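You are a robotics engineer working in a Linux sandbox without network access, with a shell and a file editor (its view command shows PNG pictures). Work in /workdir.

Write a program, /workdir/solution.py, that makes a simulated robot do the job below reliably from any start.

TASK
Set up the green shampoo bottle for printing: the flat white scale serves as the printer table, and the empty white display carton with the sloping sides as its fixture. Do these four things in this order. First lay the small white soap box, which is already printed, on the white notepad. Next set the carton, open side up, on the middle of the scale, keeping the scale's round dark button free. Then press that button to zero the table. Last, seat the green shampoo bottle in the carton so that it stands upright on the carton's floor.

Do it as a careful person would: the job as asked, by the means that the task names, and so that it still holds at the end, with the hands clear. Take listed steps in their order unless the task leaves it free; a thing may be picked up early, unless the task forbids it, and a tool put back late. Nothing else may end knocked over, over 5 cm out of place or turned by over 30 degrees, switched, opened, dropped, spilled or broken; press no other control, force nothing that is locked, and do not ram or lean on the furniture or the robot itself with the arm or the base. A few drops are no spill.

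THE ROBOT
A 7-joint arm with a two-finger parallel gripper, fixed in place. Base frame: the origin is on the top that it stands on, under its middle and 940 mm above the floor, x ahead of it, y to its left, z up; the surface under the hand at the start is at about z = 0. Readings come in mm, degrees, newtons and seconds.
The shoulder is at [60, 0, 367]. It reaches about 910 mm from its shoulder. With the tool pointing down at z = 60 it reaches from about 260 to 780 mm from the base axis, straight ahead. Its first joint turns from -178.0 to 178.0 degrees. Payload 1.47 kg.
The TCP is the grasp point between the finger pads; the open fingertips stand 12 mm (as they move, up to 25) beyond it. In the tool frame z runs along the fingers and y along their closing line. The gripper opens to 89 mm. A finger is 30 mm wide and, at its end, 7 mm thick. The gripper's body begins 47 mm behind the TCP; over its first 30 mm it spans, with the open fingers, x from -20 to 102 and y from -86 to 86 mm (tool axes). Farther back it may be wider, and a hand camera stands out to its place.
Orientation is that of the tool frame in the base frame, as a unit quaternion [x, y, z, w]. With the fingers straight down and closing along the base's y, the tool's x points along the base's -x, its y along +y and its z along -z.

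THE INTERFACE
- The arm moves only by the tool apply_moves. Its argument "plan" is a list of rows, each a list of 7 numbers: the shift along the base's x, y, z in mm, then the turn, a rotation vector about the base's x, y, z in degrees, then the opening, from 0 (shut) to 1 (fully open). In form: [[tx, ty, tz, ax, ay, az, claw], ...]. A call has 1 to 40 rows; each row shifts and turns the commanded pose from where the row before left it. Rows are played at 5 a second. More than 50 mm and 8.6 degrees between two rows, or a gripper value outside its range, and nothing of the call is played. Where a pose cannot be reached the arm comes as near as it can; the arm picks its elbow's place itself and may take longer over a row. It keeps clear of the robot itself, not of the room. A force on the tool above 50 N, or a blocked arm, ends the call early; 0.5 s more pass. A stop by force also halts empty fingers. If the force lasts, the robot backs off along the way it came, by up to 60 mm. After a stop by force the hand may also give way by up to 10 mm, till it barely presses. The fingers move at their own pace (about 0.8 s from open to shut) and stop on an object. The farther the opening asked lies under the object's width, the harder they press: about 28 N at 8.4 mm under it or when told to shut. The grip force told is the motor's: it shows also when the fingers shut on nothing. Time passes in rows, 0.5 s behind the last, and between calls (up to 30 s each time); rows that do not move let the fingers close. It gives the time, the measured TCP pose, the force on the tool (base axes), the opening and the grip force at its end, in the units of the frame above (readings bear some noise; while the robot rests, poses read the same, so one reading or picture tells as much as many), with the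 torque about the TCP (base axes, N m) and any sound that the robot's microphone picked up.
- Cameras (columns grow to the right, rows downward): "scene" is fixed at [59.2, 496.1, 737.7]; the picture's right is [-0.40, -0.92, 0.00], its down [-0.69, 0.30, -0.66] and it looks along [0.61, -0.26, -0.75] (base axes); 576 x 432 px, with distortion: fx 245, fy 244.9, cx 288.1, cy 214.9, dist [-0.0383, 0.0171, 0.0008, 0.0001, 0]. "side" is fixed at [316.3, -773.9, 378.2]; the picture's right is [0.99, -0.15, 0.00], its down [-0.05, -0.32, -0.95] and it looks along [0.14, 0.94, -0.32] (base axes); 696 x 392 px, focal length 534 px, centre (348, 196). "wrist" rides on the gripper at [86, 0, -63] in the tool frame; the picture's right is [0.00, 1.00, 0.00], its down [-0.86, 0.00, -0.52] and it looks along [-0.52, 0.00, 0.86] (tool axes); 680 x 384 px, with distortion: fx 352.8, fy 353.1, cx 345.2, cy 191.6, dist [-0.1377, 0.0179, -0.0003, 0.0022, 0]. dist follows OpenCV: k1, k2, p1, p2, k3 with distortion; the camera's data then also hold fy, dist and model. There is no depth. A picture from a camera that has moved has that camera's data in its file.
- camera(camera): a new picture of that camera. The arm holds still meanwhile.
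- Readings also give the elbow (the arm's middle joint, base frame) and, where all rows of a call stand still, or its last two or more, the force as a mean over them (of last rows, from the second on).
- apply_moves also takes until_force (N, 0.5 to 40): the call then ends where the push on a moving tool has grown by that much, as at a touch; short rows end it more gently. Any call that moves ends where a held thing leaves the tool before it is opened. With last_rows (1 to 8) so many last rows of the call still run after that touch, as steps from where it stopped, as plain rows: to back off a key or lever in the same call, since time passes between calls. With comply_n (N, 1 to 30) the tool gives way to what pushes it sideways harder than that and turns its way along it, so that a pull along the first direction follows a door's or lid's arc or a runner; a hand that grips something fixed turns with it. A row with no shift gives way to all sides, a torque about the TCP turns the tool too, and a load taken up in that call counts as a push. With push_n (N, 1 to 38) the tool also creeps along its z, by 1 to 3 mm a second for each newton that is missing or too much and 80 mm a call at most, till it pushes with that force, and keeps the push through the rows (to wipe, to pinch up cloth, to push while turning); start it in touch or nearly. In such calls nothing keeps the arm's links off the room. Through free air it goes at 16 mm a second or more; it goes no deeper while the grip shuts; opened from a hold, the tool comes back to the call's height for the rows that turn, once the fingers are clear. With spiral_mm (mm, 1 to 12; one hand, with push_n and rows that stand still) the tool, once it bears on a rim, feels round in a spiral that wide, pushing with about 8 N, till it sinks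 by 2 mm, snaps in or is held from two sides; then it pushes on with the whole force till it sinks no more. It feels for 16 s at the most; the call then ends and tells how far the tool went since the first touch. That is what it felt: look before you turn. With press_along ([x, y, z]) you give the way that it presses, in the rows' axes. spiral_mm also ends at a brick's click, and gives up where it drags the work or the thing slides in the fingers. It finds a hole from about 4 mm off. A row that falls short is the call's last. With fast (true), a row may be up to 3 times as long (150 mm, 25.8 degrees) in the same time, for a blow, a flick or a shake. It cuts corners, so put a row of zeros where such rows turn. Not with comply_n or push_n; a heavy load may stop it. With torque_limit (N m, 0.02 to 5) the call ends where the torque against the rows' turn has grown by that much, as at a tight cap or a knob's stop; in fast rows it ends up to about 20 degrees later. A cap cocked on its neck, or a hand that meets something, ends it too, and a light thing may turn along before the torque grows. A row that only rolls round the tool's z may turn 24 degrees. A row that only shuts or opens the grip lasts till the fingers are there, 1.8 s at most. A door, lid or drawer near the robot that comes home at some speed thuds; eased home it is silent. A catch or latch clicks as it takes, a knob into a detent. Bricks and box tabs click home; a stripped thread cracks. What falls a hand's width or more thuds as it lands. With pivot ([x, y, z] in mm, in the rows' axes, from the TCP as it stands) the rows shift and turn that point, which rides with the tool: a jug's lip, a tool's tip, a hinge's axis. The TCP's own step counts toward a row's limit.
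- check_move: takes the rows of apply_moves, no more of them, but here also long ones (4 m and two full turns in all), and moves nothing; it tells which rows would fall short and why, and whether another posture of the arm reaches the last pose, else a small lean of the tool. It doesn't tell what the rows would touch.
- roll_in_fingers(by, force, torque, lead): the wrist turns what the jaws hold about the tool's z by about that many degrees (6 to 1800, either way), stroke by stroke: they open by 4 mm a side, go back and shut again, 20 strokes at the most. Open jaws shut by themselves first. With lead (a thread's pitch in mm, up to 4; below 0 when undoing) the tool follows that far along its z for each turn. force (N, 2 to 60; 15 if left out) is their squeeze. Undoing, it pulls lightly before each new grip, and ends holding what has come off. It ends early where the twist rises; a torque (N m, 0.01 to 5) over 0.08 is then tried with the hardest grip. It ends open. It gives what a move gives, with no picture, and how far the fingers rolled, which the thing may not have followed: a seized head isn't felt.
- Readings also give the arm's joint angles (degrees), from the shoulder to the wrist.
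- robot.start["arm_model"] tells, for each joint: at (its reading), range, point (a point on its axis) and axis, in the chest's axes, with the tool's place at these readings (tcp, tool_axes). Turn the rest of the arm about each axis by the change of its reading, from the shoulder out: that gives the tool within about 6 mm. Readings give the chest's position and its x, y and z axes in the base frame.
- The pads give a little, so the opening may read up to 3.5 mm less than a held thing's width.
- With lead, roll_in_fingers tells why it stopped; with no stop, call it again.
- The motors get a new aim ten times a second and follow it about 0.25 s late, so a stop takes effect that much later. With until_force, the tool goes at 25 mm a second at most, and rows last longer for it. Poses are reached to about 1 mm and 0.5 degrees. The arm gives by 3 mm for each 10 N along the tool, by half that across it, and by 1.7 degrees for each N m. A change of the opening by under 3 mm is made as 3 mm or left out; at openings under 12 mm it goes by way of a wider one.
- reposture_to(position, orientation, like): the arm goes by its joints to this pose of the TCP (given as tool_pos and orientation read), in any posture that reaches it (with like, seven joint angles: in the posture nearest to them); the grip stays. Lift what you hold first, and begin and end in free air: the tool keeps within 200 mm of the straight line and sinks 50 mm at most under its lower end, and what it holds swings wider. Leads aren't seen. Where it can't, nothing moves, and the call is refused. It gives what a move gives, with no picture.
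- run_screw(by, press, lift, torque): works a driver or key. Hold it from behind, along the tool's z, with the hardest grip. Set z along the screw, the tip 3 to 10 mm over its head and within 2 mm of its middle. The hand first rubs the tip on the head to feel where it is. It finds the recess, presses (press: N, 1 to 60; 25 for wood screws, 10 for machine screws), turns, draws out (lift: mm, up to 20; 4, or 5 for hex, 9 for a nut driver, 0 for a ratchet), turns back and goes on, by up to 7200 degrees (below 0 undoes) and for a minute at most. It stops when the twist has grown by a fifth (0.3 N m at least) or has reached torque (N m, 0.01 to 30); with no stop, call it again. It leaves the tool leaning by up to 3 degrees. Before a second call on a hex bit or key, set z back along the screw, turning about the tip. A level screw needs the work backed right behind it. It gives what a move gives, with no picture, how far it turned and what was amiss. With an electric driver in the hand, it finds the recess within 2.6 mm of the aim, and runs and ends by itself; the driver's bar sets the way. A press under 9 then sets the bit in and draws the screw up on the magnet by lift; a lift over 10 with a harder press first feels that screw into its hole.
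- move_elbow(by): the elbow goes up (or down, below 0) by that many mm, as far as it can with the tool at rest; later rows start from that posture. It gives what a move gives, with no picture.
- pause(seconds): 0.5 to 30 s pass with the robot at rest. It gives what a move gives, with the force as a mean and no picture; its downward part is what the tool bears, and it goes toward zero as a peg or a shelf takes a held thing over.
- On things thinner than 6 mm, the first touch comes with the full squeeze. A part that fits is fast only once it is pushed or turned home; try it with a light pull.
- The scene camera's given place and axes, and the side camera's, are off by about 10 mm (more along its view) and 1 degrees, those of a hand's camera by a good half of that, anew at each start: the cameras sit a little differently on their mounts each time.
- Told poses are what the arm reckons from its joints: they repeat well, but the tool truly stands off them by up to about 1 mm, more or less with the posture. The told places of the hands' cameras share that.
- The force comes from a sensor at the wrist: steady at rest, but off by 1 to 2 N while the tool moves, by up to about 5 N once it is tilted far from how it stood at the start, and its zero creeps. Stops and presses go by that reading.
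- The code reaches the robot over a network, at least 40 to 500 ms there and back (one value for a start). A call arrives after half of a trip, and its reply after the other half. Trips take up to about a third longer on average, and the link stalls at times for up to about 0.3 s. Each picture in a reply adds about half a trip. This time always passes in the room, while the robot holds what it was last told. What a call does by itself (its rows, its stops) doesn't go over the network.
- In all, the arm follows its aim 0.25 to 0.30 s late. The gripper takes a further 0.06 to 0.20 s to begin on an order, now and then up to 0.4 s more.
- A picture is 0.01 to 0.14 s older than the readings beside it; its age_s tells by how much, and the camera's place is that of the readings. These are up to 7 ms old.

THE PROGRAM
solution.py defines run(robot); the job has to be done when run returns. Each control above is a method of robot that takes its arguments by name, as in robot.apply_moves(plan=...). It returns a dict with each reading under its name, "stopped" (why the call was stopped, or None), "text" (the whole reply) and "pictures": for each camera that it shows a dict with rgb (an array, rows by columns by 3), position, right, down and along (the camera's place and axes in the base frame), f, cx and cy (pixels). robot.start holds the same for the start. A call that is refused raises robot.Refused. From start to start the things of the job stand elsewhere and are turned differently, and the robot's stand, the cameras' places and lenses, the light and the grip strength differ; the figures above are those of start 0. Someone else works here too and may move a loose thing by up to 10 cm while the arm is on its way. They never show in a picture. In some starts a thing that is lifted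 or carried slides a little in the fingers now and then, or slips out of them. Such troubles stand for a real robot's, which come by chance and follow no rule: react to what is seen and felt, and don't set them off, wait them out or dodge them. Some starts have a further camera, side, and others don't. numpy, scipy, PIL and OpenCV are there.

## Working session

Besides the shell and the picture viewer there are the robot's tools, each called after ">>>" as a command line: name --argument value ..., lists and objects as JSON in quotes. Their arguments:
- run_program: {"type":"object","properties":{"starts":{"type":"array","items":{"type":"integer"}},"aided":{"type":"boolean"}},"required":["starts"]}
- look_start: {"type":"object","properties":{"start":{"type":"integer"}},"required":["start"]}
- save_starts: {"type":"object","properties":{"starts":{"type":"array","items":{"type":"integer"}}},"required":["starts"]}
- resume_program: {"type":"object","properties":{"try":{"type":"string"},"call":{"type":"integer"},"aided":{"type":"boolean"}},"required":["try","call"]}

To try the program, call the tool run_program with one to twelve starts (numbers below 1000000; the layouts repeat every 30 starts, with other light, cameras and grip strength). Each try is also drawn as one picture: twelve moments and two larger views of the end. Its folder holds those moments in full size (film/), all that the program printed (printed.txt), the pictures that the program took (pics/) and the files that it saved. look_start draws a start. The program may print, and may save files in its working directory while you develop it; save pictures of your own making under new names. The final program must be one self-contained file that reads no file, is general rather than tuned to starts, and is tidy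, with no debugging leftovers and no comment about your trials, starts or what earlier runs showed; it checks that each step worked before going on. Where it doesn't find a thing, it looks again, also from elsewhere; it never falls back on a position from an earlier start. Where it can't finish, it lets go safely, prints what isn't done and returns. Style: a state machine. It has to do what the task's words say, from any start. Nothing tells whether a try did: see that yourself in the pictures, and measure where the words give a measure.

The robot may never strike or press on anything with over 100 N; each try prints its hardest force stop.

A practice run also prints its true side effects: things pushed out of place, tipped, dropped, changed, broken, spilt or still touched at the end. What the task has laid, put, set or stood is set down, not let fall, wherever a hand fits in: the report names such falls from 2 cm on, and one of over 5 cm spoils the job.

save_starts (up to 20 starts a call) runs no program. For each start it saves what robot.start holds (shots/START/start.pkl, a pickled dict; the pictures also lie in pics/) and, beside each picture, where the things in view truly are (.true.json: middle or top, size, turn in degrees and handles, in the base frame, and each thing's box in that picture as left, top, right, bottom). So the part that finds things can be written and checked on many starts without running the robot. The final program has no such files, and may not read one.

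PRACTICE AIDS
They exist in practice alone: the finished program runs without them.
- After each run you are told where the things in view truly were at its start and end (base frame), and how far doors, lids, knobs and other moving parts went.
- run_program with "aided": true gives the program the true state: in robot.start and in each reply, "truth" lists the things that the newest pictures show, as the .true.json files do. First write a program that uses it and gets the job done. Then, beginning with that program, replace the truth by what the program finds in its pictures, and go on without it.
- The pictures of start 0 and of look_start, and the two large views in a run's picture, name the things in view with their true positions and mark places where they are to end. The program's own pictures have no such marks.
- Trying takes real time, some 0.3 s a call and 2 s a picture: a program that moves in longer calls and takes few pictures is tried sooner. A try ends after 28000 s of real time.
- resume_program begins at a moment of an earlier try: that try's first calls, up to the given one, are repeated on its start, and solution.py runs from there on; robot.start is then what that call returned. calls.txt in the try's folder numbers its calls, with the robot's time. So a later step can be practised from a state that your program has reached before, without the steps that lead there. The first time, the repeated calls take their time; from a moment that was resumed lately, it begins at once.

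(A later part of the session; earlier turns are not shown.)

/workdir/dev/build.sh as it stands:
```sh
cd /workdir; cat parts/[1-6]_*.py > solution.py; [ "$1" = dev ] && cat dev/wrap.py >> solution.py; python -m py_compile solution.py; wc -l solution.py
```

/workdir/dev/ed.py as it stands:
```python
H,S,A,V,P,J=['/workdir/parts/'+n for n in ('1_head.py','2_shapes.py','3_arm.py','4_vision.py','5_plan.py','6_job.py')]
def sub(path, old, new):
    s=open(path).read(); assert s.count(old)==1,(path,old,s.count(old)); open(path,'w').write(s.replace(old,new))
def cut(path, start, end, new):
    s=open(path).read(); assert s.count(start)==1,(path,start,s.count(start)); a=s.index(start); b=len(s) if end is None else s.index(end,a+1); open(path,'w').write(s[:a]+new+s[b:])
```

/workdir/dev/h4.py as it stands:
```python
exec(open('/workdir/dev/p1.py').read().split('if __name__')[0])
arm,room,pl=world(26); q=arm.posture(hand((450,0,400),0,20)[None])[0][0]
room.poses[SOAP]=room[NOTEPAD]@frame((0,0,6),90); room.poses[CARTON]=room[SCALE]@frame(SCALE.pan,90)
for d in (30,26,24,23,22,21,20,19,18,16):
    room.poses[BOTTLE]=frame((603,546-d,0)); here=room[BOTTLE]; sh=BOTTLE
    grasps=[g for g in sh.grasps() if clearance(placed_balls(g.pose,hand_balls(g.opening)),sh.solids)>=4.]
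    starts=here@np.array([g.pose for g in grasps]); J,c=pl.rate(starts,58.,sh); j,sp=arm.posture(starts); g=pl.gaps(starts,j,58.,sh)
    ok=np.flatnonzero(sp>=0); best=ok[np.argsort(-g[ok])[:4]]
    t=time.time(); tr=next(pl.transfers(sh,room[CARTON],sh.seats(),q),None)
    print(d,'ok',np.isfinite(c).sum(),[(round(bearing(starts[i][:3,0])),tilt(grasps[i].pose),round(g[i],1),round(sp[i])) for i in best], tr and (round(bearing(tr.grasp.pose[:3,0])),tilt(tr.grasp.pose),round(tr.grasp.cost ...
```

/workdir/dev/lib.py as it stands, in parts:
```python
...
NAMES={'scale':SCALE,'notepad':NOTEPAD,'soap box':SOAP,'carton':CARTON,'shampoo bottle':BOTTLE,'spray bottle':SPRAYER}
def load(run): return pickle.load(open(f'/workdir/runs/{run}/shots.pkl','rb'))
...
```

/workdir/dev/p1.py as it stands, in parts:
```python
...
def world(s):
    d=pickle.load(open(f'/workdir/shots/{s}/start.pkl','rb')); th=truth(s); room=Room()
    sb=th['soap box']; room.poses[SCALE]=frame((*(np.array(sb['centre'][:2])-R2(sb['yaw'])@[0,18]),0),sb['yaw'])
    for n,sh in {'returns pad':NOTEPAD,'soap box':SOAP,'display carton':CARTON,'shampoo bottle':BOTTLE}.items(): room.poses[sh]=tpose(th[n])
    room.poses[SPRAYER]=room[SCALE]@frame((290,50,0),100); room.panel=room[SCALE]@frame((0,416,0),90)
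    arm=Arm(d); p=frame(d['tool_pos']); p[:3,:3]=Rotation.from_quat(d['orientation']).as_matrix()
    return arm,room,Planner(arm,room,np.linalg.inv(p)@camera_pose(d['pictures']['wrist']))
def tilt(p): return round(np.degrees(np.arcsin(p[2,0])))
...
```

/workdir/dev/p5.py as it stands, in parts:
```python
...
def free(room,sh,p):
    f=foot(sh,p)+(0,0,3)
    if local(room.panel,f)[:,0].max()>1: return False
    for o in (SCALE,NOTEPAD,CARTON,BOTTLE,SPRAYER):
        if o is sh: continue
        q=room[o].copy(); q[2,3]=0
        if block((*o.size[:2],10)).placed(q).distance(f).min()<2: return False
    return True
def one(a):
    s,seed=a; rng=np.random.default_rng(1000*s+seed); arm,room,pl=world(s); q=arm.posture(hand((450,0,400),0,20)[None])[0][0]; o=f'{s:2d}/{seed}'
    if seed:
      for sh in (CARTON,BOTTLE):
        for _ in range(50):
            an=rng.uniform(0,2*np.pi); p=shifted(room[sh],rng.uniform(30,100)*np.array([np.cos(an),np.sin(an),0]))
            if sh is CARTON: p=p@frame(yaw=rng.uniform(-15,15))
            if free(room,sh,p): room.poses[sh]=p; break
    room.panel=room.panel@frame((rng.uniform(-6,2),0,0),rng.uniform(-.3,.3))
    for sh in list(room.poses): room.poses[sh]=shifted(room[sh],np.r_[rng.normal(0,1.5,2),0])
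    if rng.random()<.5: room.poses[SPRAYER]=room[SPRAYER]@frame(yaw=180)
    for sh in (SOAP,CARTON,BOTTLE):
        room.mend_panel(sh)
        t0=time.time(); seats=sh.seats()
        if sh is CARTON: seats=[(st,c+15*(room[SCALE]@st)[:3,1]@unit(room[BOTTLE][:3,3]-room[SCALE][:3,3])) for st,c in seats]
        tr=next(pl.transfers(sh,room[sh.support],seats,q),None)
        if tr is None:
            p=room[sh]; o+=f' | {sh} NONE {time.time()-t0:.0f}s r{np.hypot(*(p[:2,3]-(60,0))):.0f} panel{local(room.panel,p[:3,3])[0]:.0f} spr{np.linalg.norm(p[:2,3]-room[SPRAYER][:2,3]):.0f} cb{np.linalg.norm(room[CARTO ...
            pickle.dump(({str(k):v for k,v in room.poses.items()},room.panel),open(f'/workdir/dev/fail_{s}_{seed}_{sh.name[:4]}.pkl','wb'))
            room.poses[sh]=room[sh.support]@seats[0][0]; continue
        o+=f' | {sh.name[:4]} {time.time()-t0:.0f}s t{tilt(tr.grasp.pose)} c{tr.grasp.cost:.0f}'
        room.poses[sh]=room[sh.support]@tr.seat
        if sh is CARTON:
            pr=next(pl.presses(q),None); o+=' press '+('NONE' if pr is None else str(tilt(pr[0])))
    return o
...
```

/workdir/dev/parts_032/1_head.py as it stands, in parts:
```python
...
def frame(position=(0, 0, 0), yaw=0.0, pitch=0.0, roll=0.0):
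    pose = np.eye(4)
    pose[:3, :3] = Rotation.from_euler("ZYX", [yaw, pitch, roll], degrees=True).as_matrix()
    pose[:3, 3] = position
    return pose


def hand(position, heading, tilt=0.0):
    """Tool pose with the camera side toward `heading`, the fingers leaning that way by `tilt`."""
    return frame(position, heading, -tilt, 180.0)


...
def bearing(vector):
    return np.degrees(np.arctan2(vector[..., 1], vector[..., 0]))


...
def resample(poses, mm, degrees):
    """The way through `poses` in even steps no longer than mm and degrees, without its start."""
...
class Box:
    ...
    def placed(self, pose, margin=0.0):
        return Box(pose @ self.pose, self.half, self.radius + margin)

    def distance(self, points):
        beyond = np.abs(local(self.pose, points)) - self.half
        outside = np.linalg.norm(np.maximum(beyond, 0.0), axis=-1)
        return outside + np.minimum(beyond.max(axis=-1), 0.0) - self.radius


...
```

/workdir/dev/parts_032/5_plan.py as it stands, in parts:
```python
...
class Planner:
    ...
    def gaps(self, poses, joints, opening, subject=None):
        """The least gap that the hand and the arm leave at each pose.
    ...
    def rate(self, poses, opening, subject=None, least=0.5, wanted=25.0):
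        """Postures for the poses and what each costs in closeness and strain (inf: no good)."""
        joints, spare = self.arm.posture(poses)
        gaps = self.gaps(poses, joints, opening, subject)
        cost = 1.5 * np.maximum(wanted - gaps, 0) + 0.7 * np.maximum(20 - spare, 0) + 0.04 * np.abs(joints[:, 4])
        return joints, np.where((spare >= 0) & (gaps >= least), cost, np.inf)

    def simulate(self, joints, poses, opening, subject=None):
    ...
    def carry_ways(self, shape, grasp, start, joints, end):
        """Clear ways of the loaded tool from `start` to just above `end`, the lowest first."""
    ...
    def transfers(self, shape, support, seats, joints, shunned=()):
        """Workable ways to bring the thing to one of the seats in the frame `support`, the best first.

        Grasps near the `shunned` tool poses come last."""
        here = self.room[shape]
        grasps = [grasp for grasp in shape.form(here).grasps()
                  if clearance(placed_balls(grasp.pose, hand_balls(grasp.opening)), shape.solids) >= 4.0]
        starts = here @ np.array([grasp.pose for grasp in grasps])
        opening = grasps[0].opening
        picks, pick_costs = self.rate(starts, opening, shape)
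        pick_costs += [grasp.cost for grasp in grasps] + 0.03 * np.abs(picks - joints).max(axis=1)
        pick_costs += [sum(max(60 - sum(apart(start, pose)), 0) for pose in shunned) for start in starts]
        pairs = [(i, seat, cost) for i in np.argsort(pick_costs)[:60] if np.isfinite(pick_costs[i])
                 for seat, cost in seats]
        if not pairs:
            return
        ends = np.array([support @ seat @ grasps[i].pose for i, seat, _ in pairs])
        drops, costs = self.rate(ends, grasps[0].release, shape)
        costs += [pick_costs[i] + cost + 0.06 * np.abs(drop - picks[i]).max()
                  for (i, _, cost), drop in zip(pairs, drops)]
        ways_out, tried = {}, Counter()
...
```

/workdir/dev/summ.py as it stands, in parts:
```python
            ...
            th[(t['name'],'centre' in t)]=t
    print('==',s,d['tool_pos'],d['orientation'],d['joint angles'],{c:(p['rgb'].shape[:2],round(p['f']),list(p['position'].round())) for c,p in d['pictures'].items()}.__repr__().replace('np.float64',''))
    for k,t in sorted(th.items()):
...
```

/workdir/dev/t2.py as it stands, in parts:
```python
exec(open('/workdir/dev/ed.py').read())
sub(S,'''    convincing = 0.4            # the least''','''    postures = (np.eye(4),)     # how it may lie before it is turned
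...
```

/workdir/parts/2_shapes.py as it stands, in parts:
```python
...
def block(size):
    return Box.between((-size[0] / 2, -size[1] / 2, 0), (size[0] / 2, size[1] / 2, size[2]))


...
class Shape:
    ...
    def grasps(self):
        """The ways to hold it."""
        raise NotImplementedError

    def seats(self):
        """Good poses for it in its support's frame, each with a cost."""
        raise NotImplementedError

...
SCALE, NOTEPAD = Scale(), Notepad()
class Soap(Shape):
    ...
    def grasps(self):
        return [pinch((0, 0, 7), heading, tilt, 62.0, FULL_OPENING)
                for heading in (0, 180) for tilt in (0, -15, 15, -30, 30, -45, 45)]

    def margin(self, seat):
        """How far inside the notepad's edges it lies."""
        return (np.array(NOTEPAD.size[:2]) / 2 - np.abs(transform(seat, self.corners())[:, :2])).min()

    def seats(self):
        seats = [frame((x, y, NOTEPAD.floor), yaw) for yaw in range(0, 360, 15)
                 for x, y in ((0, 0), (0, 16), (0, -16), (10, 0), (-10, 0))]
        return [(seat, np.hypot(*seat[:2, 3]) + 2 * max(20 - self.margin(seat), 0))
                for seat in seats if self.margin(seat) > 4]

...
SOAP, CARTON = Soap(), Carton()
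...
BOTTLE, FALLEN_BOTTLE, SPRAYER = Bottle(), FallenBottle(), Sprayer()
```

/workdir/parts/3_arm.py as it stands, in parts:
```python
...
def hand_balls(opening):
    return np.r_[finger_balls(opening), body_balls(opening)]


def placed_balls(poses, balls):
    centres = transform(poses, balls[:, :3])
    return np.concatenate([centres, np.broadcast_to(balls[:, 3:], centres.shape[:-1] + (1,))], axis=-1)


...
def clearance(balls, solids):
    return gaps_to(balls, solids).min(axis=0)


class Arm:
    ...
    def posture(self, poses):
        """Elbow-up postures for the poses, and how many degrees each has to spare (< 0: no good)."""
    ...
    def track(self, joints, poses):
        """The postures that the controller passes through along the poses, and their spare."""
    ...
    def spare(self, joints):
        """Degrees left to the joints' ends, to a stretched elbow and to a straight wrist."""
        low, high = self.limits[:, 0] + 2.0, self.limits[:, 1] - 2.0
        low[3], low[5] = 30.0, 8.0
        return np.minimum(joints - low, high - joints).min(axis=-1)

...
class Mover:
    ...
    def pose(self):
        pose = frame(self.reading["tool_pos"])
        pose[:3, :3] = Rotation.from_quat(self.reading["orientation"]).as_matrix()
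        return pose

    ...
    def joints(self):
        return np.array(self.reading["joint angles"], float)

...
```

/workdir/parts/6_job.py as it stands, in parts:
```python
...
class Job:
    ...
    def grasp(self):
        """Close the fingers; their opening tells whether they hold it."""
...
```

```bash
cd /workdir && python - <<'E'
exec(open('dev/ed.py').read())
sub(P,'''        cost = 1.5 * np.maximum(wanted - gaps, 0) + 0.7 * np.maximum(20 - spare, 0) + 0.04 * np.abs(joints[:, 4])
''','''        cost = 1.5 * np.maximum(wanted - gaps, 0) + 0.7 * np.maximum(20 - spare, 0) + 0.04 * np.abs(joints[:, 4])
        cost += 2.5 * np.maximum(joints[:, 3] - 160, 0)     # a tightly folded elbow brings the wrist to the shoulder
''')
E
export OMP_NUM_THREADS=1; time python dev/p6.py "[0,1]" "[0,1,4,5,6,14,15,16,18,19,20,21,22,24,27,28]" | cut -c1-110
```

```text
[[-175. -116. -175.   -3. -175.  -95. -175.]
 [ 175.  118.  175.  181.  175.  178.  175.]] [[ 60.   0. 367.]
 [ 60.   0. 367.]
 [ 51.   3. 660.]
 [ 98.  27. 661.]
 [211.  75. 332.]
 [211.  75. 332.]
 [260.  81. 219.]] 172.62990839998523
 0/0 | soap 2s t-15 J4 167 J3  21 d205 m21 | cart 6s t  0 J4 132 J3  12 d377 press 0 J4 115 | sham 6s t 30 J4 
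 1/0 | soap 2s t-15 J4 173 J3  20 d177 m21 | cart 3s t  0 J4 140 J3  -8 d341 press 0 J4 126 | sham 5s t 45 J4 
 4/0 | soap 2s t-15 J4 169 J3  30 d198 m21 | cart 3s t  0 J4 127 J3 -14 d400 press 0 J4 115 | sham 6s t 30 J4 
 5/0 | soap 11s t-15 J4 172 J3  31 d182 m6 | cart 3s t-15 J4 156 J3 -14 d261 press 0 J4 148 | sham 6s t  0 J4 
 6/0 | soap 7s t-15 J4 161 J3   4 d237 m6 | cart 3s t-30 J4 154 J3  -5 d275 press -24 J4 156 | sham 5s t-30 J4
14/0 | soap 2s t-15 J4 170 J3  -7 d189 m21 | cart 3s t-15 J4 143 J3   5 d327 press 0 J4 131 | sham 5s t 30 J4 
15/0 | soap 15s t-15 J4 177 J3  31 d154 m11 | cart 3s t-15 J4 153 J3   0 d276 press -12 J4 159 | sham 5s t 15 
16/0 | soap 3s t-15 J4 168 J3 -12 d202 m21 | cart 4s t-15 J4 127 J3 -11 d400 press 0 J4 117 | sham 4s t 45 J4 
18/0 | soap 2s t-15 J4 167 J3  18 d204 m6 | cart 5s t  0 J4 132 J3  -8 d381 press 0 J4 119 | sham 5s t 15 J4 1
19/0 | soap 2s t-15 J4 170 J3  23 d191 m21 | cart 3s t  0 J4 136 J3 -12 d362 press 0 J4 126 | sham 5s t 15 J4 
20/0 | soap 2s t-15 J4 167 J3  10 d207 m21 | cart 3s t  0 J4 132 J3  23 d381 press 0 J4 109 | sham 5s t 45 J4 
21/0 | soap 2s t-15 J4 165 J3 -13 d215 m21 | cart 3s t  0 J4 136 J3  37 d363 press 0 J4 126 | sham 5s t 30 J4 
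22/0 | soap 2s t-15 J4 166 J3  27 d209 m6 | cart 4s t-15 J4 138 J3  -9 d349 press 0 J4 137 | sham 6s t 45 J4 1
24/0 | soap 2s t-15 J4 167 J3 -17 d207 m21 | cart 3s t  0 J4 137 J3  33 d357 press 0 J4 121 | sham 5s t 30 J4 
27/0 | soap 2s t-15 J4 166 J3   0 d211 m21 | cart 5s t-30 J4 146 J3   2 d314 press 0 J4 131 | sham 6s t  0 J4 
28/0 | soap 6s t-15 J4 167 J3  27 d206 m6 | cart 5s t  0 J4 119 J3  34 d438 press 0 J4 115 | sham 4s t 15 J4 1
 0/1 | soap 2s t-15 J4 167 J3  21 d204 m21 | cart 6s t  0 J4 132 J3  12 d377 press 0 J4 115 | sham 6s t 30 J4 
 1/1 | soap 2s t-15 J4 173 J3  20 d174 m21 | cart 3s t  0 J4 140 J3  -7 d342 press 0 J4 126 | sham 5s t 45 J4 
 4/1 | soap 2s t-15 J4 169 J3  30 d198 m21 | cart 3s t  0 J4 127 J3 -14 d402 press 0 J4 115 | sham 5s t 30 J4 
 5/1 | soap 11s t-15 J4 172 J3  26 d180 m6 | cart 3s t-15 J4 156 J3 -14 d261 press 0 J4 149 | sham 5s t  0 J4 
 6/1 | soap 7s t-15 J4 161 J3   4 d236 m6 | cart 3s t-30 J4 154 J3  -6 d274 press -24 J4 155 | sham 5s t-30 J4
14/1 | soap 2s t-15 J4 170 J3  -7 d190 m21 | cart 4s t-15 J4 142 J3   5 d330 press 0 J4 130 | sham 5s t 15 J4 
15/1 | soap 16s t-15 J4 174 J3  42 d171 m11 | cart 4s t-15 J4 153 J3   1 d276 press -12 J4 159 | sham 5s t 15 
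16/1 | soap 3s t-15 J4 168 J3 -12 d201 m21 | cart 3s t-15 J4 128 J3 -11 d399 press 0 J4 117 | sham 5s t 45 J4 
18/1 | soap 2s t-15 J4 166 J3  17 d210 m6 | cart 4s t  0 J4 131 J3  -8 d384 press 0 J4 119 | sham 5s t 15 J4 1
19/1 | soap 2s t-15 J4 170 J3  25 d192 m21 | cart 3s t  0 J4 136 J3 -12 d361 press 0 J4 126 | sham 5s t 15 J4 
20/1 | soap 2s t-15 J4 167 J3  10 d205 m21 | cart 4s t  0 J4 132 J3  23 d381 press 0 J4 110 | sham 5s t 45 J4 
21/1 | soap 2s t-15 J4 165 J3 -13 d215 m21 | cart 3s t  0 J4 135 J3  37 d364 press 0 J4 126 | sham 5s t 30 J4 
22/1 | soap 2s t-15 J4 166 J3  27 d211 m6 | cart 4s t-15 J4 138 J3  -9 d351 press 0 J4 137 | sham 6s t 45 J4 1
24/1 | soap 2s t-15 J4 167 J3 -15 d208 m21 | cart 3s t  0 J4 137 J3  31 d358 press 0 J4 121 | sham 5s t 30 J4 
27/1 | soap 2s t-15 J4 166 J3   1 d214 m21 | cart 5s t-15 J4 153 J3  15 d276 press 0 J4 131 | sham 5s t  0 J4 
28/1 | soap 4s t-15 J4 167 J3  28 d206 m6 | cart 6s t  0 J4 118 J3  34 d439 press 0 J4 114 | sham 5s t 15 J4 1
real	3m32.875s
user	6m26.502s
sys	0m0.383s
```

```bash
cd /workdir && cat > dev/h6.py <<'E'
exec(open('/workdir/dev/p1.py').read().split('if __name__')[0])
for s in (1,15,5):
    arm,room,pl=world(s); q=arm.posture(hand((450,0,400),0,20)[None])[0][0]; sh=SOAP
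    n=0
    for tr in pl.transfers(sh,room[NOTEPAD],sh.seats(),q):
        st,en=room[sh]@tr.grasp.pose,room[sh.support]@tr.seat@tr.grasp.pose; (a,b),sp=arm.posture(np.array([st,en]))
        w=next(pl.carry_ways(sh,tr.grasp,st,a,en)); J,_=arm.track(a,resample([st,*w,en],20,5))
        print(s,'tilt',tilt(tr.grasp.pose),'head',round(bearing(st[:3,0])),round(bearing(en[:3,0])),'m',round(SOAP.margin(tr.seat)),'end',b.round(),'J4',J[::4,3].round(),'J3',J[-1,2].round(),'gap',pl.gaps(en[None],b[None],86,sh).round())
        n+=1
        if n>7: break
E
python dev/h6.py
```

```text
1 tilt -15 head -45 -62 m 21 end [ 12.  14.   0. 168.  80.  15.  -6.] J4 [117. 133. 148. 161. 173.] J3 25.0 gap [27.]
1 tilt -15 head -45 -47 m 11 end [ 12.  14.   0. 168.  66.  14.  -7.] J4 [117. 133. 148. 161. 173.] J3 23.0 gap [30.]
1 tilt -15 head -45 -62 m 11 end [ 12.  14.   0. 167.  78.  15.  -4.] J4 [117. 133. 148. 163. 172.] J3 25.0 gap [30.]
1 tilt -15 head -45 118 m 21 end [   7.   14.    0.  168. -116.   16.    5.] J4 [117. 131. 135. 140. 145. 151. 157. 162. 166. 169. 168.] J3 5.0 gap [11.]
1 tilt -15 head -45 -62 m 12 end [  7.  14.   0. 167.  74.  15.  -5.] J4 [117. 133. 148. 162. 172.] J3 22.0 gap [30.]
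1 tilt -30 head -45 -62 m 21 end [ -7.  17.   0. 164.  55.  30.  -0.] J4 [100. 118. 135. 150. 165.] J3 13.0 gap [3.]
1 tilt -30 head -45 -47 m 11 end [ -5.  17.   0. 162.  41.  31.   1.] J4 [100. 118. 135. 149. 163.] J3 12.0 gap [3.]
1 tilt -30 head -45 28 m 6 end [ 14.  19.   0. 158. -13.  33.  -1.] J4 [100. 107. 117. 127. 138. 150. 159.] J3 12.0 gap [3.]
15 tilt -15 head -90 -6 m 11 end [ 45.  14.   0. 168.  57.  14.  -6.] J4 [157. 161. 166. 171. 174. 177. 175.] J3 31.0 gap [30.]
15 tilt -30 head -90 -21 m 21 end [ 27.  17.   0. 162.  47.  30.   1.] J4 [145. 154. 157. 160. 162. 165.] J3 34.0 gap [3.]
15 tilt -15 head -90 -21 m 12 end [ 40.  14.   0. 167.  64.  15.  -4.] J4 [157. 162. 167. 172. 175. 175. 172.] J3 35.0 gap [30.]
15 tilt -30 head -90 -6 m 11 end [ 30.  18.   0. 160.  34.  32.   2.] J4 [145. 149. 153. 157. 161. 164. 164.] J3 33.0 gap [3.]
15 tilt -15 head 90 -6 m 11 end [ 45.  14.   0. 168.  57.  14.  -6.] J4 [160. 166. 170. 172. 174. 174. 177. 174.] J3 31.0 gap [30.]
15 tilt -30 head 90 -21 m 21 end [ 27.  17.   0. 162.  47.  30.   1.] J4 [164. 172. 176. 172. 167. 164. 163. 164. 165.] J3 34.0 gap [3.]
15 tilt -30 head -90 -21 m 11 end [ 28.  18.   0. 161.  48.  31.   2.] J4 [145. 150. 156. 160. 164. 166. 164.] J3 35.0 gap [3.]
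15 tilt -30 head -90 -36 m 11 end [ 25.  16.   0. 164.  62.  30.  -1.] J4 [145. 154. 159. 163. 167. 167.] J3 37.0 gap [3.]
5 tilt -15 head -90 20 m 6 end [ 41.  17.   0. 160.  18.  18.   4.] J4 [140. 146. 152. 158. 163. 167. 170. 171. 167. 160.] J3 30.0 gap [30.]
5 tilt -15 head -90 110 m 21 end [ 41.  16.   0. 161. -61.  16.  -9.] J4 [140. 153. 165. 171. 172. 173. 173. 172. 171. 170. 169. 167. 165. 164.] J3 32.0 gap [8.]
5 tilt -30 head -90 110 m 21 end [ 55.  20.   0. 155. -48.  33.  -8.] J4 [127. 141. 154. 164. 163. 162. 161. 159. 158. 157. 155. 155. 154. 155.] J3 38.0 gap [2.]
5 tilt -30 head -90 -70 m 21 end [ 27.  17.   0. 162.  95.  30.   2.] J4 [127. 141. 154. 162. 168. 170. 165.] J3 50.0 gap [3.]
5 tilt -30 head 90 110 m 21 end [ 55.  20.   0. 155. -48.  33.  -8.] J4 [151. 162. 170. 172. 171. 165. 154.] J3 44.0 gap [2.]
5 tilt -30 head -90 95 m 11 end [ 53.  21.   0. 152. -35.  35.  -8.] J4 [127. 129. 132. 137. 143. 150. 156. 160. 165. 170. 171. 167. 156.] J3 40.0 gap [3.]
5 tilt -30 head -90 -55 m 11 end [ 27.  18.   0. 159.  78.  30.   5.] J4 [127. 141. 153. 161. 166. 167. 164.] J3 46.0 gap [3.]
5 tilt -30 head -90 125 m 11 end [ 56.  19.   0. 157. -63.  31.  -7.] J4 [127. 141. 155. 164. 163. 162. 160. 159. 158. 157. 157. 156. 156. 157. 158.] J3 39.0 gap [2.]
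```

```bash
cd /workdir && python - <<'E'
exec(open('dev/ed.py').read())
sub(P,'''        cost += 2.5 * np.maximum(joints[:, 3] - 160, 0)     # a tightly folded elbow brings the wrist to the shoulder
''','')
sub(A,'''        """Degrees left to the joints' ends, to a stretched elbow and to a straight wrist."""''','''        """Degrees left to the joints' ends, to a stretched or tightly folded elbow and to a straight wrist."""''')
sub(A,"        low[3], low[5] = 30.0, 8.0\n","        low[3], high[3], low[5] = 30.0, 168.0, 8.0\n")
sub(S,"for heading in (0, 180) for tilt in (0, -15, 15, -30, 30, -45, 45)]\n\n    def margin","for heading in (0, 180) for tilt in (0, -15, 15, -23, 23, -30, 30, -45, 45)]\n\n    def margin")
E
export OMP_NUM_THREADS=1; time python dev/p6.py "[0,1]" "range(30)" | cut -c1-150
```

```text
[[-175. -116. -175.   -3. -175.  -95. -175.]
 [ 175.  118.  175.  181.  175.  178.  175.]] [[ 60.   0. 367.]
 [ 60.   0. 367.]
 [ 51.   3. 660.]
 [ 98.  27. 661.]
 [211.  75. 332.]
 [211.  75. 332.]
 [260.  81. 219.]] 172.62990839998523
 0/0 | soap 2s t-15 J4 167 J3  21 d205 m21 | cart 5s t  0 J4 132 J3  12 d377 press 0 J4 115 | sham 6s t 30 J4 92 J3  -5 d536
 1/0 | soap 3s t-23 J4 170 J3  16 d193 m21 | cart 3s t  0 J4 140 J3  -8 d341 press 0 J4 126 | sham 5s t 45 J4 97 J3  -2 d520
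 2/0 | soap 2s t-15 J4 160 J3   7 d241 m21 | cart 4s t  0 J4 139 J3   9 d347 press 0 J4 132 | sham 4s t  0 J4 138 J3 -12 d352
 3/0 | soap 2s t-15 J4 161 J3  10 d239 m21 | cart 4s t-15 J4 142 J3  -8 d332 press 0 J4 132 | sham 6s t 45 J4 112 J3 -14 d464
 4/0 | soap 2s t-15 J4 169 J3  30 d198 m21 | cart 4s t  0 J4 127 J3 -14 d400 press 0 J4 115 | sham 5s t 30 J4 114 J3 -13 d455
 5/0 | soap 19s t-15 J4 166 J3  33 d210 m6 | cart 3s t-15 J4 144 J3 -16 d324 press 0 J4 148 | sham 4s t  0 J4 150 J3  13 d292
 6/0 | soap 7s t-15 J4 161 J3   4 d237 m6 | cart 3s t-30 J4 149 J3  -6 d299 press -12 J4 166 | sham 5s t-30 J4 148 J3   3 d304
 7/0 | soap 4s t-15 J4 155 J3   6 d269 m21 | cart 6s t  0 J4 138 J3  -6 d349 press 0 J4 128 | sham 5s t  0 J4 129 J3 -15 d393
 8/0 | soap 2s t-15 J4 150 J3 -15 d294 m21 | cart 5s t  0 J4 132 J3  -1 d377 press 0 J4 110 | sham 5s t 45 J4 85 J3  -6 d558
 9/0 | soap 2s t-15 J4 158 J3 -16 d252 m21 | cart 3s t  0 J4 135 J3  -3 d363 press 0 J4 110 | sham 5s t 15 J4 130 J3 -18 d388
11/0 | soap 2s t-15 J4 161 J3 -17 d239 m21 | cart 3s t-15 J4 133 J3 -11 d375 press 0 J4 121 | sham 5s t 30 J4 121 J3   5 d426
12/0 | soap 3s t-15 J4 153 J3  10 d277 m21 | cart 6s t-15 J4 139 J3 -25 d346 press 0 J4 130 | sham 6s t  0 J4 134 J3   3 d369
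13/0 | soap 2s t-15 J4 163 J3   8 d230 m6 | cart 3s t-15 J4 150 J3  15 d295 press 0 J4 140 | sham 5s t 45 J4 114 J3  -6 d455
14/0 | soap 2s t-23 J4 164 J3  -9 d222 m21 | cart 3s t-15 J4 143 J3   5 d327 press 0 J4 131 | sham 6s t 30 J4 120 J3 -12 d430
15/0 | soap 7s t-23 J4 170 J3  42 d188 m21 | cart 4s t-15 J4 153 J3   0 d276 press -12 J4 159 | sham 6s t 30 J4 148 J3  -3 d304
16/0 | soap 3s t-15 J4 168 J3 -12 d202 m21 | cart 3s t-15 J4 127 J3 -11 d400 press 0 J4 117 | sham 7s t 45 J4 94 J3  -5 d528
17/0 | soap 2s t-15 J4 141 J3 -14 d337 m21 | cart 8s t  0 J4 143 J3 -38 d330 press 0 J4 70 | sham 7s t  0 J4 90 J3  -1 d542
18/0 | soap 4s t-15 J4 167 J3  18 d204 m6 | cart 5s t  0 J4 132 J3  -8 d381 press 0 J4 119 | sham 5s t 15 J4 133 J3  17 d375
19/0 | soap 3s t-23 J4 167 J3  20 d206 m21 | cart 3s t  0 J4 136 J3 -12 d362 press 0 J4 126 | sham 4s t 15 J4 138 J3  17 d350
20/0 | soap 3s t-15 J4 167 J3  10 d207 m21 | cart 4s t  0 J4 132 J3  23 d381 press 0 J4 109 | sham 5s t 45 J4 102 J3   7 d501
21/0 | soap 2s t-15 J4 165 J3 -13 d215 m21 | cart 3s t  0 J4 136 J3  37 d363 press 0 J4 126 | sham 5s t 30 J4 116 J3 -11 d449
22/0 | soap 2s t-15 J4 166 J3  27 d209 m6 | cart 4s t-15 J4 138 J3  -9 d349 press 0 J4 137 | sham 6s t 45 J4 106 J3  -1 d487
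23/0 | soap 2s t-15 J4 157 J3  10 d258 m21 | cart 4s t  0 J4 124 J3 -21 d414 press 0 J4 116 | sham 4s t 15 J4 130 J3  13 d387
24/0 | soap 2s t-15 J4 167 J3 -17 d207 m21 | cart 3s t  0 J4 137 J3  33 d357 press 0 J4 121 | sham 4s t 30 J4 121 J3  10 d426
25/0 | soap 2s t-15 J4 156 J3  15 d264 m21 | cart 3s t-15 J4 135 J3 -27 d367 press 0 J4 127 | sham 4s t 30 J4 115 J3 -11 d452
26/0 | soap 2s t-15 J4 163 J3 -11 d226 m21 | cart 3s t-15 J4 124 J3  -1 d416 press 0 J4 121 | sham 6s t 60 J4 95 J3 -12 d527
27/0 | soap 3s t-15 J4 166 J3   0 d211 m21 | cart 6s t-30 J4 146 J3   2 d314 press 0 J4 131 | sham 5s t  0 J4 140 J3 -11 d341
28/0 | soap 3s t-15 J4 167 J3  27 d206 m6 | cart 5s t  0 J4 119 J3  34 d438 press 0 J4 115 | sham 4s t 15 J4 130 J3 -17 d390
29/0 | soap 2s t-15 J4 151 J3  12 d290 m21 | cart 4s t-15 J4 135 J3  -8 d364 press 0 J4 128 | sham 5s t 15 J4 138 J3 -11 d353
 0/1 | soap 2s t-15 J4 167 J3  21 d204 m21 | cart 5s t  0 J4 132 J3  12 d377 press 0 J4 115 | sham 5s t 30 J4 96 J3  -5 d523
 1/1 | soap 3s t-23 J4 169 J3  15 d197 m11 | cart 3s t  0 J4 140 J3  -7 d342 press 0 J4 126 | sham 5s t 45 J4 96 J3  -2 d521
 2/1 | soap 2s t-15 J4 160 J3   7 d243 m21 | cart 4s t  0 J4 139 J3  11 d344 press 0 J4 132 | sham 5s t  0 J4 138 J3 -12 d350
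 3/1 | soap 3s t-15 J4 160 J3  10 d243 m21 | cart 4s t-15 J4 142 J3  -9 d331 press 0 J4 132 | sham 5s t 45 J4 112 J3 -14 d465
 4/1 | soap 2s t-15 J4 169 J3  30 d198 m21 | cart 3s t  0 J4 127 J3 -14 d402 press 0 J4 115 | sham 5s t 30 J4 114 J3 -13 d457
 5/1 | soap 19s t-15 J4 166 J3  33 d211 m6 | cart 3s t-15 J4 144 J3 -16 d323 press 0 J4 149 | sham 5s t  0 J4 151 J3  14 d290
 6/1 | soap 7s t-15 J4 161 J3   4 d236 m6 | cart 3s t-30 J4 149 J3  -6 d299 press -12 J4 164 | sham 5s t-30 J4 148 J3   3 d305
 7/1 | soap 3s t-15 J4 154 J3   6 d271 m21 | cart 6s t  0 J4 138 J3  -6 d350 press 0 J4 127 | sham 4s t  0 J4 128 J3 -15 d395
 8/1 | soap 2s t-15 J4 150 J3 -15 d291 m21 | cart 4s t  0 J4 132 J3  -1 d379 press 0 J4 109 | sham 5s t 45 J4 84 J3  -6 d560
 9/1 | soap 2s t-15 J4 159 J3 -15 d248 m21 | cart 2s t  0 J4 135 J3  -3 d364 press 0 J4 109 | sham 4s t 15 J4 130 J3 -18 d390
11/1 | soap 2s t-15 J4 161 J3 -17 d236 m21 | cart 3s t-15 J4 133 J3 -12 d374 press 0 J4 121 | sham 5s t 30 J4 125 J3   8 d411
12/1 | soap 2s t-15 J4 153 J3  10 d276 m21 | cart 6s t-15 J4 139 J3 -25 d345 press 0 J4 131 | sham 5s t  0 J4 134 J3   4 d368
13/1 | soap 2s t-15 J4 162 J3   8 d232 m6 | cart 4s t-30 J4 139 J3   5 d347 press 0 J4 140 | sham 5s t 45 J4 114 J3  -6 d455
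14/1 | soap 2s t-23 J4 164 J3  -9 d224 m21 | cart 3s t-15 J4 142 J3   5 d330 press 0 J4 130 | sham 5s t 15 J4 138 J3 -29 d349
15/1 | soap 6s t-23 J4 171 J3  42 d188 m21 | cart 4s t-15 J4 153 J3   1 d276 press -12 J4 159 | sham 5s t 30 J4 148 J3  -4 d303
16/1 | soap 2s t-15 J4 168 J3 -12 d201 m21 | cart 3s t-15 J4 128 J3 -11 d399 press 0 J4 117 | sham 4s t 45 J4 94 J3  -5 d528
17/1 | soap 2s t-15 J4 141 J3 -14 d336 m21 | cart 8s t  0 J4 134 J3 -36 d371 press 0 J4 71 | sham 6s t  0 J4 91 J3  -1 d539
18/1 | soap 2s t-15 J4 166 J3  17 d210 m6 | cart 5s t  0 J4 131 J3  -8 d384 press 0 J4 119 | sham 5s t 15 J4 132 J3  17 d378
19/1 | soap 3s t-23 J4 167 J3  19 d206 m21 | cart 3s t  0 J4 136 J3 -12 d361 press 0 J4 126 | sham 5s t 15 J4 138 J3  17 d350
20/1 | soap 2s t-15 J4 167 J3  10 d205 m21 | cart 3s t  0 J4 132 J3  23 d381 press 0 J4 110 | sham 5s t 45 J4 102 J3   7 d500
21/1 | soap 2s t-15 J4 165 J3 -13 d215 m21 | cart 3s t  0 J4 135 J3  37 d364 press 0 J4 126 | sham 4s t 30 J4 119 J3 -12 d435
22/1 | soap 2s t-15 J4 166 J3  27 d211 m6 | cart 5s t-15 J4 138 J3  -9 d351 press 0 J4 137 | sham 6s t 45 J4 106 J3   1 d488
23/1 | soap 2s t-15 J4 157 J3  11 d257 m21 | cart 4s t  0 J4 124 J3 -21 d414 press 0 J4 116 | sham 5s t 15 J4 130 J3  14 d387
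24/1 | soap 2s t-15 J4 167 J3 -15 d208 m21 | cart 3s t  0 J4 137 J3  31 d358 press 0 J4 121 | sham 5s t 30 J4 132 J3  12 d380
25/1 | soap 2s t-15 J4 156 J3  15 d263 m21 | cart 3s t-15 J4 134 J3 -27 d368 press 0 J4 127 | sham 5s t 30 J4 115 J3 -11 d453
26/1 | soap 2s t-15 J4 164 J3 -11 d221 m21 | cart 3s t-15 J4 124 J3 -16 d415 press 0 J4 121 | sham 17s t 70 J4 105 J3 -16 d492
27/1 | soap 2s t-15 J4 166 J3   1 d214 m21 | cart 5s t-30 J4 146 J3   2 d315 press 0 J4 131 | sham 5s t  0 J4 140 J3 -11 d341
28/1 | soap 2s t-15 J4 167 J3  28 d206 m6 | cart 5s t  0 J4 118 J3  34 d439 press 0 J4 114 | sham 4s t 15 J4 131 J3   9 d383
29/1 | soap 2s t-15 J4 150 J3  12 d294 m21 | cart 4s t-15 J4 135 J3  -8 d365 press 0 J4 127 | sham 5s t 15 J4 138 J3 -20 d353
real	6m11.115s
user	11m9.506s
sys	0m0.534s
```

```bash
cd /workdir && python - <<'E'
exec(open('dev/ed.py').read())
sub(P,'''        picks, pick_costs = self.rate(starts, opening, shape)
''','''        picks, pick_costs = self.rate(starts, opening, shape)
        _, shut_costs = self.rate(starts, grasps[0].width, shape, least=3.0)    # the fingers lengthen as they shut
        pick_costs = np.maximum(pick_costs, shut_costs)
''')
s=open('dev/p5.py').read()
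s=s.replace("for sh in (CARTON,BOTTLE):\n        for _","for sh in (CARTON,BOTTLE,NOTEPAD):\n        for _")
s=s.replace("if sh is CARTON: p=p@","if sh is not BOTTLE: p=p@")
s=s.replace("    for o in (SCALE,","    if block((284,350,10)).placed(frame((0,45,0))).distance(f).min()<2: return False\n    for o in (SCALE,")
s=s.replace("    room.panel=room.panel@","    if seed: room.poses[SOAP]=room[SOAP]@frame((rng.uniform(-35,35),rng.uniform(-50,50),0),rng.uniform(-20,20))\n    room.panel=room.panel@")
s=s.replace("p=room[sh]; o+=f' | {sh} NONE","p=room[sh]; o+=f' | pad {room[NOTEPAD][:2,3].round()} {sh} NONE")
open('dev/p5.py','w').write(s)
E
python dev/h4.py | sed 's/np.float64//g; s/\[.*\]//'; export OMP_NUM_THREADS=1; (time python dev/p5.py "range(1,7)" > dev/o1.txt) 2>&1 | grep real; wc -l dev/o1.txt; grep NONE dev/o1.txt; grep -E " [0-9]{2}s" dev/o1.txt | grep -v NONE
```

```text
30 ok 50  (90, 60, 12) 3
26 ok 31  (90, 60, 12) 3
24 ok 18  (90, 60, 24) 3
23 ok 16  (90, 60, 24) 3
22 ok 12  (90, 60, 24) 3
21 ok 12  (90, 60, 24) 3
20 ok 8  (90, 60, 24) 2
19 ok 7  (90, 70, 26) 2
18 ok 4  None 1
16 ok 2  None 1
Still running in the background as job /tmp/bash_jobs.1000/c184202509f9 (pid 2838).
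```

```bash
cat /tmp/bash_jobs.1000/c184202509f9/stdout | tail -n +11; cat /tmp/bash_jobs.1000/c184202509f9/stderr
```

```text
real	12m0.904s
174 dev/o1.txt
 8/1 | pad [ 378. -139.] soap box NONE 0s r505 panel-347 spr294 cb204 | cart 2s t0 c1 press 0 | sham 4s t15 c3
 9/1 | soap 2s t-15 c3 | cart 2s t-15 c3 press 0 | pad [ 235. -109.] shampoo bottle NONE 46s r770 panel-277 spr98 cb274
20/1 | soap 1s t-15 c3 | cart 2s t-15 c5 press 0 | pad [338.  90.] shampoo bottle NONE 1s r893 panel-93 spr270 cb433
22/1 | soap 3s t-15 c3 | cart 2s t-15 c4 press 0 | pad [243. 161.] shampoo bottle NONE 1s r760 panel-271 spr99 cb351
22/5 | soap 2s t-15 c3 | cart 2s t-15 c4 press 0 | pad [202. 235.] shampoo bottle NONE 1s r769 panel-287 spr97 cb362
22/3 | soap 1s t-15 c3 | cart 3s t-15 c4 press 0 | sham 17s t45 c9
```

```bash
cd /workdir && cat > dev/h7.py <<'E'
exec(open('/workdir/dev/p1.py').read().split('if __name__')[0])
arm,room,pl=world(8); q=arm.posture(hand((450,0,400),0,20)[None])[0][0]
ps,room.panel=pickle.load(open(f'/workdir/dev/fail_8_1_soap.pkl','rb')); room.poses={NAMES[n]:p for n,p in ps.items()}
for k,p in room.poses.items(): print(k,p[:3,3].round(),round(bearing(p[:3,0])))
sh=SOAP; here=room[sh]
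grasps=[g for g in sh.grasps() if clearance(placed_balls(g.pose,hand_balls(g.opening)),sh.solids)>=4.]
starts=here@np.array([g.pose for g in grasps]); j,sp=arm.posture(starts)
for o in (89,76,62):
    print(o,pl.gaps(starts,j,o,sh).round())
print([ (round(bearing(g.pose[:3,0])),tilt(g.pose)) for g in grasps])
E
python dev/h7.py
```

```text
scale [550.  80.   0.] 0
notepad [ 378. -139.    0.] -147
soap box [544. 145.  18.] 0
carton [541. 267.   0.] 94
shampoo bottle [721. 363.   0.] -26
spray bottle [838. 127.   0.] -80
89 [ -4.  -3.  -4.  -2.  -6.  -2. -10. -16. -14.  -4.  -4.  -3.  -6.  -2. -10.  -2. -16.  -1.]
76 [  2.   3.  -2.   3.  -5.   3.  -7. -16. -15.   2.  -2.   3.  -5.   3.  -7.   3. -16.   4.]
62 [  5.  10.   2.  10.  -3.  10.  -7. -16. -19.   5.   2.  10.  -3.  10.  -7.  10. -19.  10.]
[(0, 0), (0, -15), (0, 15), (0, -23), (0, 23), (0, -30), (0, 30), (0, -45), (0, 45), (180, 0), (180, -15), (180, 15), (180, -23), (180, 23), (180, -30), (180, 30), (180, -45), (180, 45)]
```

```bash
cd /workdir && bash dev/build.sh && cp solution.py dev/solution_048.py && awk 'length>120' solution.py | wc -l; diff solution.py dev/solution_046.py; python - <<'E'
import random
random.seed(7)
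print([(30*random.randrange(1000,33000)+l,l) for l in (15,15,19,5,1,27,17,22,9)])
E
```

```text
1767 solution.py
0
294c294
<                 for heading in (0, 180) for tilt in (0, -15, 15, -23, 23, -30, 30, -45, 45)]
---
>                 for heading in (0, 180) for tilt in (0, -15, 15, -30, 30, -45, 45)]
571c571
<         """Degrees left to the joints' ends, to a stretched or tightly folded elbow and to a straight wrist."""
---
>         """Degrees left to the joints' ends, to a stretched elbow and to a straight wrist."""
573c573
<         low[3], high[3], low[5] = 30.0, 168.0, 8.0
---
>         low[3], low[5] = 30.0, 8.0
1338,1339d1337
<         _, shut_costs = self.rate(starts, grasps[0].width, shape, least=3.0)    # the fingers lengthen as they shut
<         pick_costs = np.maximum(pick_costs, shut_costs)
[(348345, 15), (961785, 15), (178309, 19), (418115, 5), (669871, 1), (77487, 27), (101207, 17), (837352, 22), (556779, 9)]
```

>>> run_program --starts '[345555,427136,776971,515255]'

```text
start 345555: the program ran to its end; ended at 324 s after 173 calls; force stops 0; side effects: none; picture: runs/048_start345555/film.png
truly, at the start (base frame, mm): soap box middle [248.0, -200.0, 35.0], turned -90.0 degrees; returns pad middle [199.0, 122.0, 3.0], turned 69.0 degrees; display carton middle [490.0, -273.0, 48.0], turned -26.0 degrees; kitchen scale pan top [248.0, -200.0, 18.0], turned -90.0 degrees; kitchen scale tare button middle [144.0, -255.0, 19.0], slid to -0.0 (shut 0.0, open 2.0); shampoo bottle middle [546.0, -517.0, 91.0], turned 85.0 degrees; display carton top [490.0, -273.0, 3.0], turned -26.0 degrees; spray bottle trigger middle [244.0, -496.0, 225.0], turned to -0.0 degrees (shut 0.0, open 20.0); kitchen scale middle [230.0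, -200.0, 9.0], turned -90.0 degrees; spray bottle middle [280.0, -490.0, 135.0], turned 10.0 degrees; sponge middle [195.0, -395.0, 16.0]
truly, at the end (base frame, mm): soap box middle [196.0, 123.0, 23.0], turned -20.0 degrees; returns pad middle [199.0, 122.0, 3.0], turned 69.0 degrees; display carton middle [249.0, -201.0, 65.0], turned 0.0 degrees; kitchen scale pan top [248.0, -200.0, 18.0], turned -90.0 degrees; kitchen scale tare button middle [144.0, -255.0, 19.0], slid to -0.0 (shut 0.0, open 2.0); shampoo bottle middle [247.0, -202.0, 112.0], turned 145.0 degrees; display carton top [249.0, -201.0, 21.0], turned 0.0 degrees; spray bottle trigger middle [244.0, -496.0, 225.0], turned to -0.0 degrees (shut 0.0, open 20.0); spray bottle middle [280.0, -490.0, 135.0], turned 10.0 degrees; sponge middle [195.0, -395.0, 16.0]
truly, parts that move: kitchen scale tare button slides from 0 (shut) to 2 (open) mm: -0 at the start, -0 to 1.6 on the way, -0 at the end; spray bottle trigger turns from 0 (shut) to 20 (open) degrees: -0 at the start, -0 to -0 on the way, -0 at the end; barcode scanner trigger turns from 0 (shut) to 12 (open) degrees: -0 at the start, -0 to -0 on the way, -0 at the end
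Done.

start 427136: the program ran to its end; ended at 339 s after 167 calls; force stops 0; side effects: none; picture: runs/048_start427136/film.png
truly, at the start (base frame, mm): soap box middle [500.0, 148.0, 35.0], turned 0.0 degrees; returns pad middle [288.0, -92.0, 3.0], turned -13.0 degrees; display carton middle [321.0, 432.0, 48.0], turned 172.0 degrees; kitchen scale pan top [500.0, 148.0, 18.0], turned 0.0 degrees; kitchen scale tare button middle [555.0, 44.0, 19.0], slid to -0.0 (shut 0.0, open 2.0); shampoo bottle middle [603.0, 523.0, 91.0], turned 176.0 degrees; display carton top [321.0, 432.0, 3.0], turned 172.0 degrees; kitchen scale middle [500.0, 130.0, 9.0], turned 0.0 degrees
truly, at the end (base frame, mm): soap box middle [288.0, -92.0, 23.0], turned -103.0 degrees; returns pad middle [288.0, -92.0, 3.0], turned -13.0 degrees; display carton middle [500.0, 147.0, 65.0], turned 90.0 degrees; kitchen scale pan top [500.0, 148.0, 18.0], turned 0.0 degrees; kitchen scale tare button middle [555.0, 44.0, 19.0], slid to -0.0 (shut 0.0, open 2.0); shampoo bottle middle [501.0, 146.0, 112.0], turned -169.0 degrees; display carton top [500.0, 147.0, 21.0], turned 90.0 degrees
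truly, parts that move: kitchen scale tare button slides from 0 (shut) to 2 (open) mm: -0 at the start, -0 to 1.6 on the way, -0 at the end; spray bottle trigger turns from 0 (shut) to 20 (open) degrees: -0 at the start, -0 to -0 on the way, -0 at the end
Done.

start 776971: the program ran to its end; ended at 345 s after 169 calls; force stops 0; side effects: none; picture: runs/048_start776971/film.png
truly, at the start (base frame, mm): soap box middle [494.0, -143.0, 35.0], turned -45.0 degrees; returns pad middle [240.0, 27.0, 3.0], turned -152.0 degrees; display carton middle [664.0, 50.0, 48.0], turned 133.0 degrees; kitchen scale pan top [494.0, -143.0, 18.0], turned -45.0 degrees; kitchen scale tare button middle [459.0, -255.0, 19.0], slid to -0.0 (shut 0.0, open 2.0); shampoo bottle middle [842.0, -33.0, 91.0], turned -22.0 degrees; display carton top [664.0, 50.0, 3.0], turned 133.0 degrees; black cloth mask pack middle [359.0, 299.0, 27.0], turned 54.0 degrees; kids mask pack middle [399.0, 289.0, 6.0], turned 121.0 degrees; pink and green mask pack middle [393.0, 329.0, 22.0], turned 151.0 degrees; kids mask pack middle [304.0, 448.0, 45.0], turned 71.0 degrees; kids mask pack middle [257.0, 467.0, 67.0], turned 142.0 degrees; black cloth mask pack middle [260.0, 452.0, 31.0], turned 103.0 degrees; kids mask pack middle [270.0, 490.0, 57.0], turned 134.0 degrees; kids mask pack middle [298.0, 494.0, 21.0], turned 55.0 degrees; purple and pink mask pack middle [114.0, 472.0, 23.0], turned 68.0 degrees
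truly, at the end (base frame, mm): soap box middle [240.0, 27.0, 23.0], turned -62.0 degrees; returns pad middle [240.0, 27.0, 3.0], turned -152.0 degrees; display carton middle [493.0, -142.0, 65.0], turned 45.0 degrees; kitchen scale pan top [494.0, -143.0, 18.0], turned -45.0 degrees; kitchen scale tare button middle [459.0, -255.0, 19.0], slid to -0.0 (shut 0.0, open 2.0); shampoo bottle middle [494.0, -144.0, 112.0], turned -81.0 degrees; display carton top [493.0, -142.0, 21.0], turned 45.0 degrees; spray bottle trigger middle [700.0, -355.0, 225.0], turned to -0.0 degrees (shut 0.0, open 20.0)
truly, parts that move: kitchen scale tare button slides from 0 (shut) to 2 (open) mm: -0 at the start, -0 to 1.6 on the way, -0 at the end; spray bottle trigger turns from 0 (shut) to 20 (open) degrees: -0 at the start, -0 to -0 on the way, -0 at the end
Done.

start 515255: the program ran to its end; ended at 381 s after 175 calls; force stops 0; side effects: none; picture: runs/048_start515255/film.png
truly, at the start (base frame, mm): soap box middle [248.0, -300.0, 35.0], turned -90.0 degrees; returns pad middle [239.0, 158.0, 3.0], turned -160.0 degrees; display carton middle [519.0, -201.0, 48.0], turned 49.0 degrees; kitchen scale pan top [248.0, -300.0, 18.0], turned -90.0 degrees; shampoo bottle middle [537.0, -496.0, 91.0], turned 64.0 degrees; display carton top [519.0, -201.0, 3.0], turned 49.0 degrees; kids mask pack middle [487.0, 72.0, 6.0], turned 76.0 degrees; black cloth mask pack middle [466.0, 108.0, 27.0], turned 9.0 degrees; pink and green mask pack middle [510.0, 105.0, 22.0], turned 106.0 degrees; kitchen scale middle [230.0, -300.0, 9.0], turned -90.0 degrees
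truly, at the end (base frame, mm): soap box middle [239.0, 160.0, 23.0], turned 110.0 degrees; returns pad middle [239.0, 158.0, 3.0], turned -160.0 degrees; display carton middle [248.0, -297.0, 65.0], turned 0.0 degrees; kitchen scale pan top [248.0, -300.0, 18.0], turned -90.0 degrees; kitchen scale tare button middle [144.0, -355.0, 19.0], slid to -0.0 (shut 0.0, open 2.0); shampoo bottle middle [248.0, -298.0, 112.0], turned 139.0 degrees; display carton top [248.0, -297.0, 21.0], turned 0.0 degrees
truly, parts that move: kitchen scale tare button slides from 0 (shut) to 2 (open) mm: -0 at the start, -0 to 1.6 on the way, -0 at the end; spray bottle trigger turns from 0 (shut) to 20 (open) degrees: -0 at the start, -0 to -0 on the way, -0 at the end; barcode scanner trigger turns from 0 (shut) to 12 (open) degrees: -0 at the start, -0 to -0 on the way, -0 at the end
Done.
```

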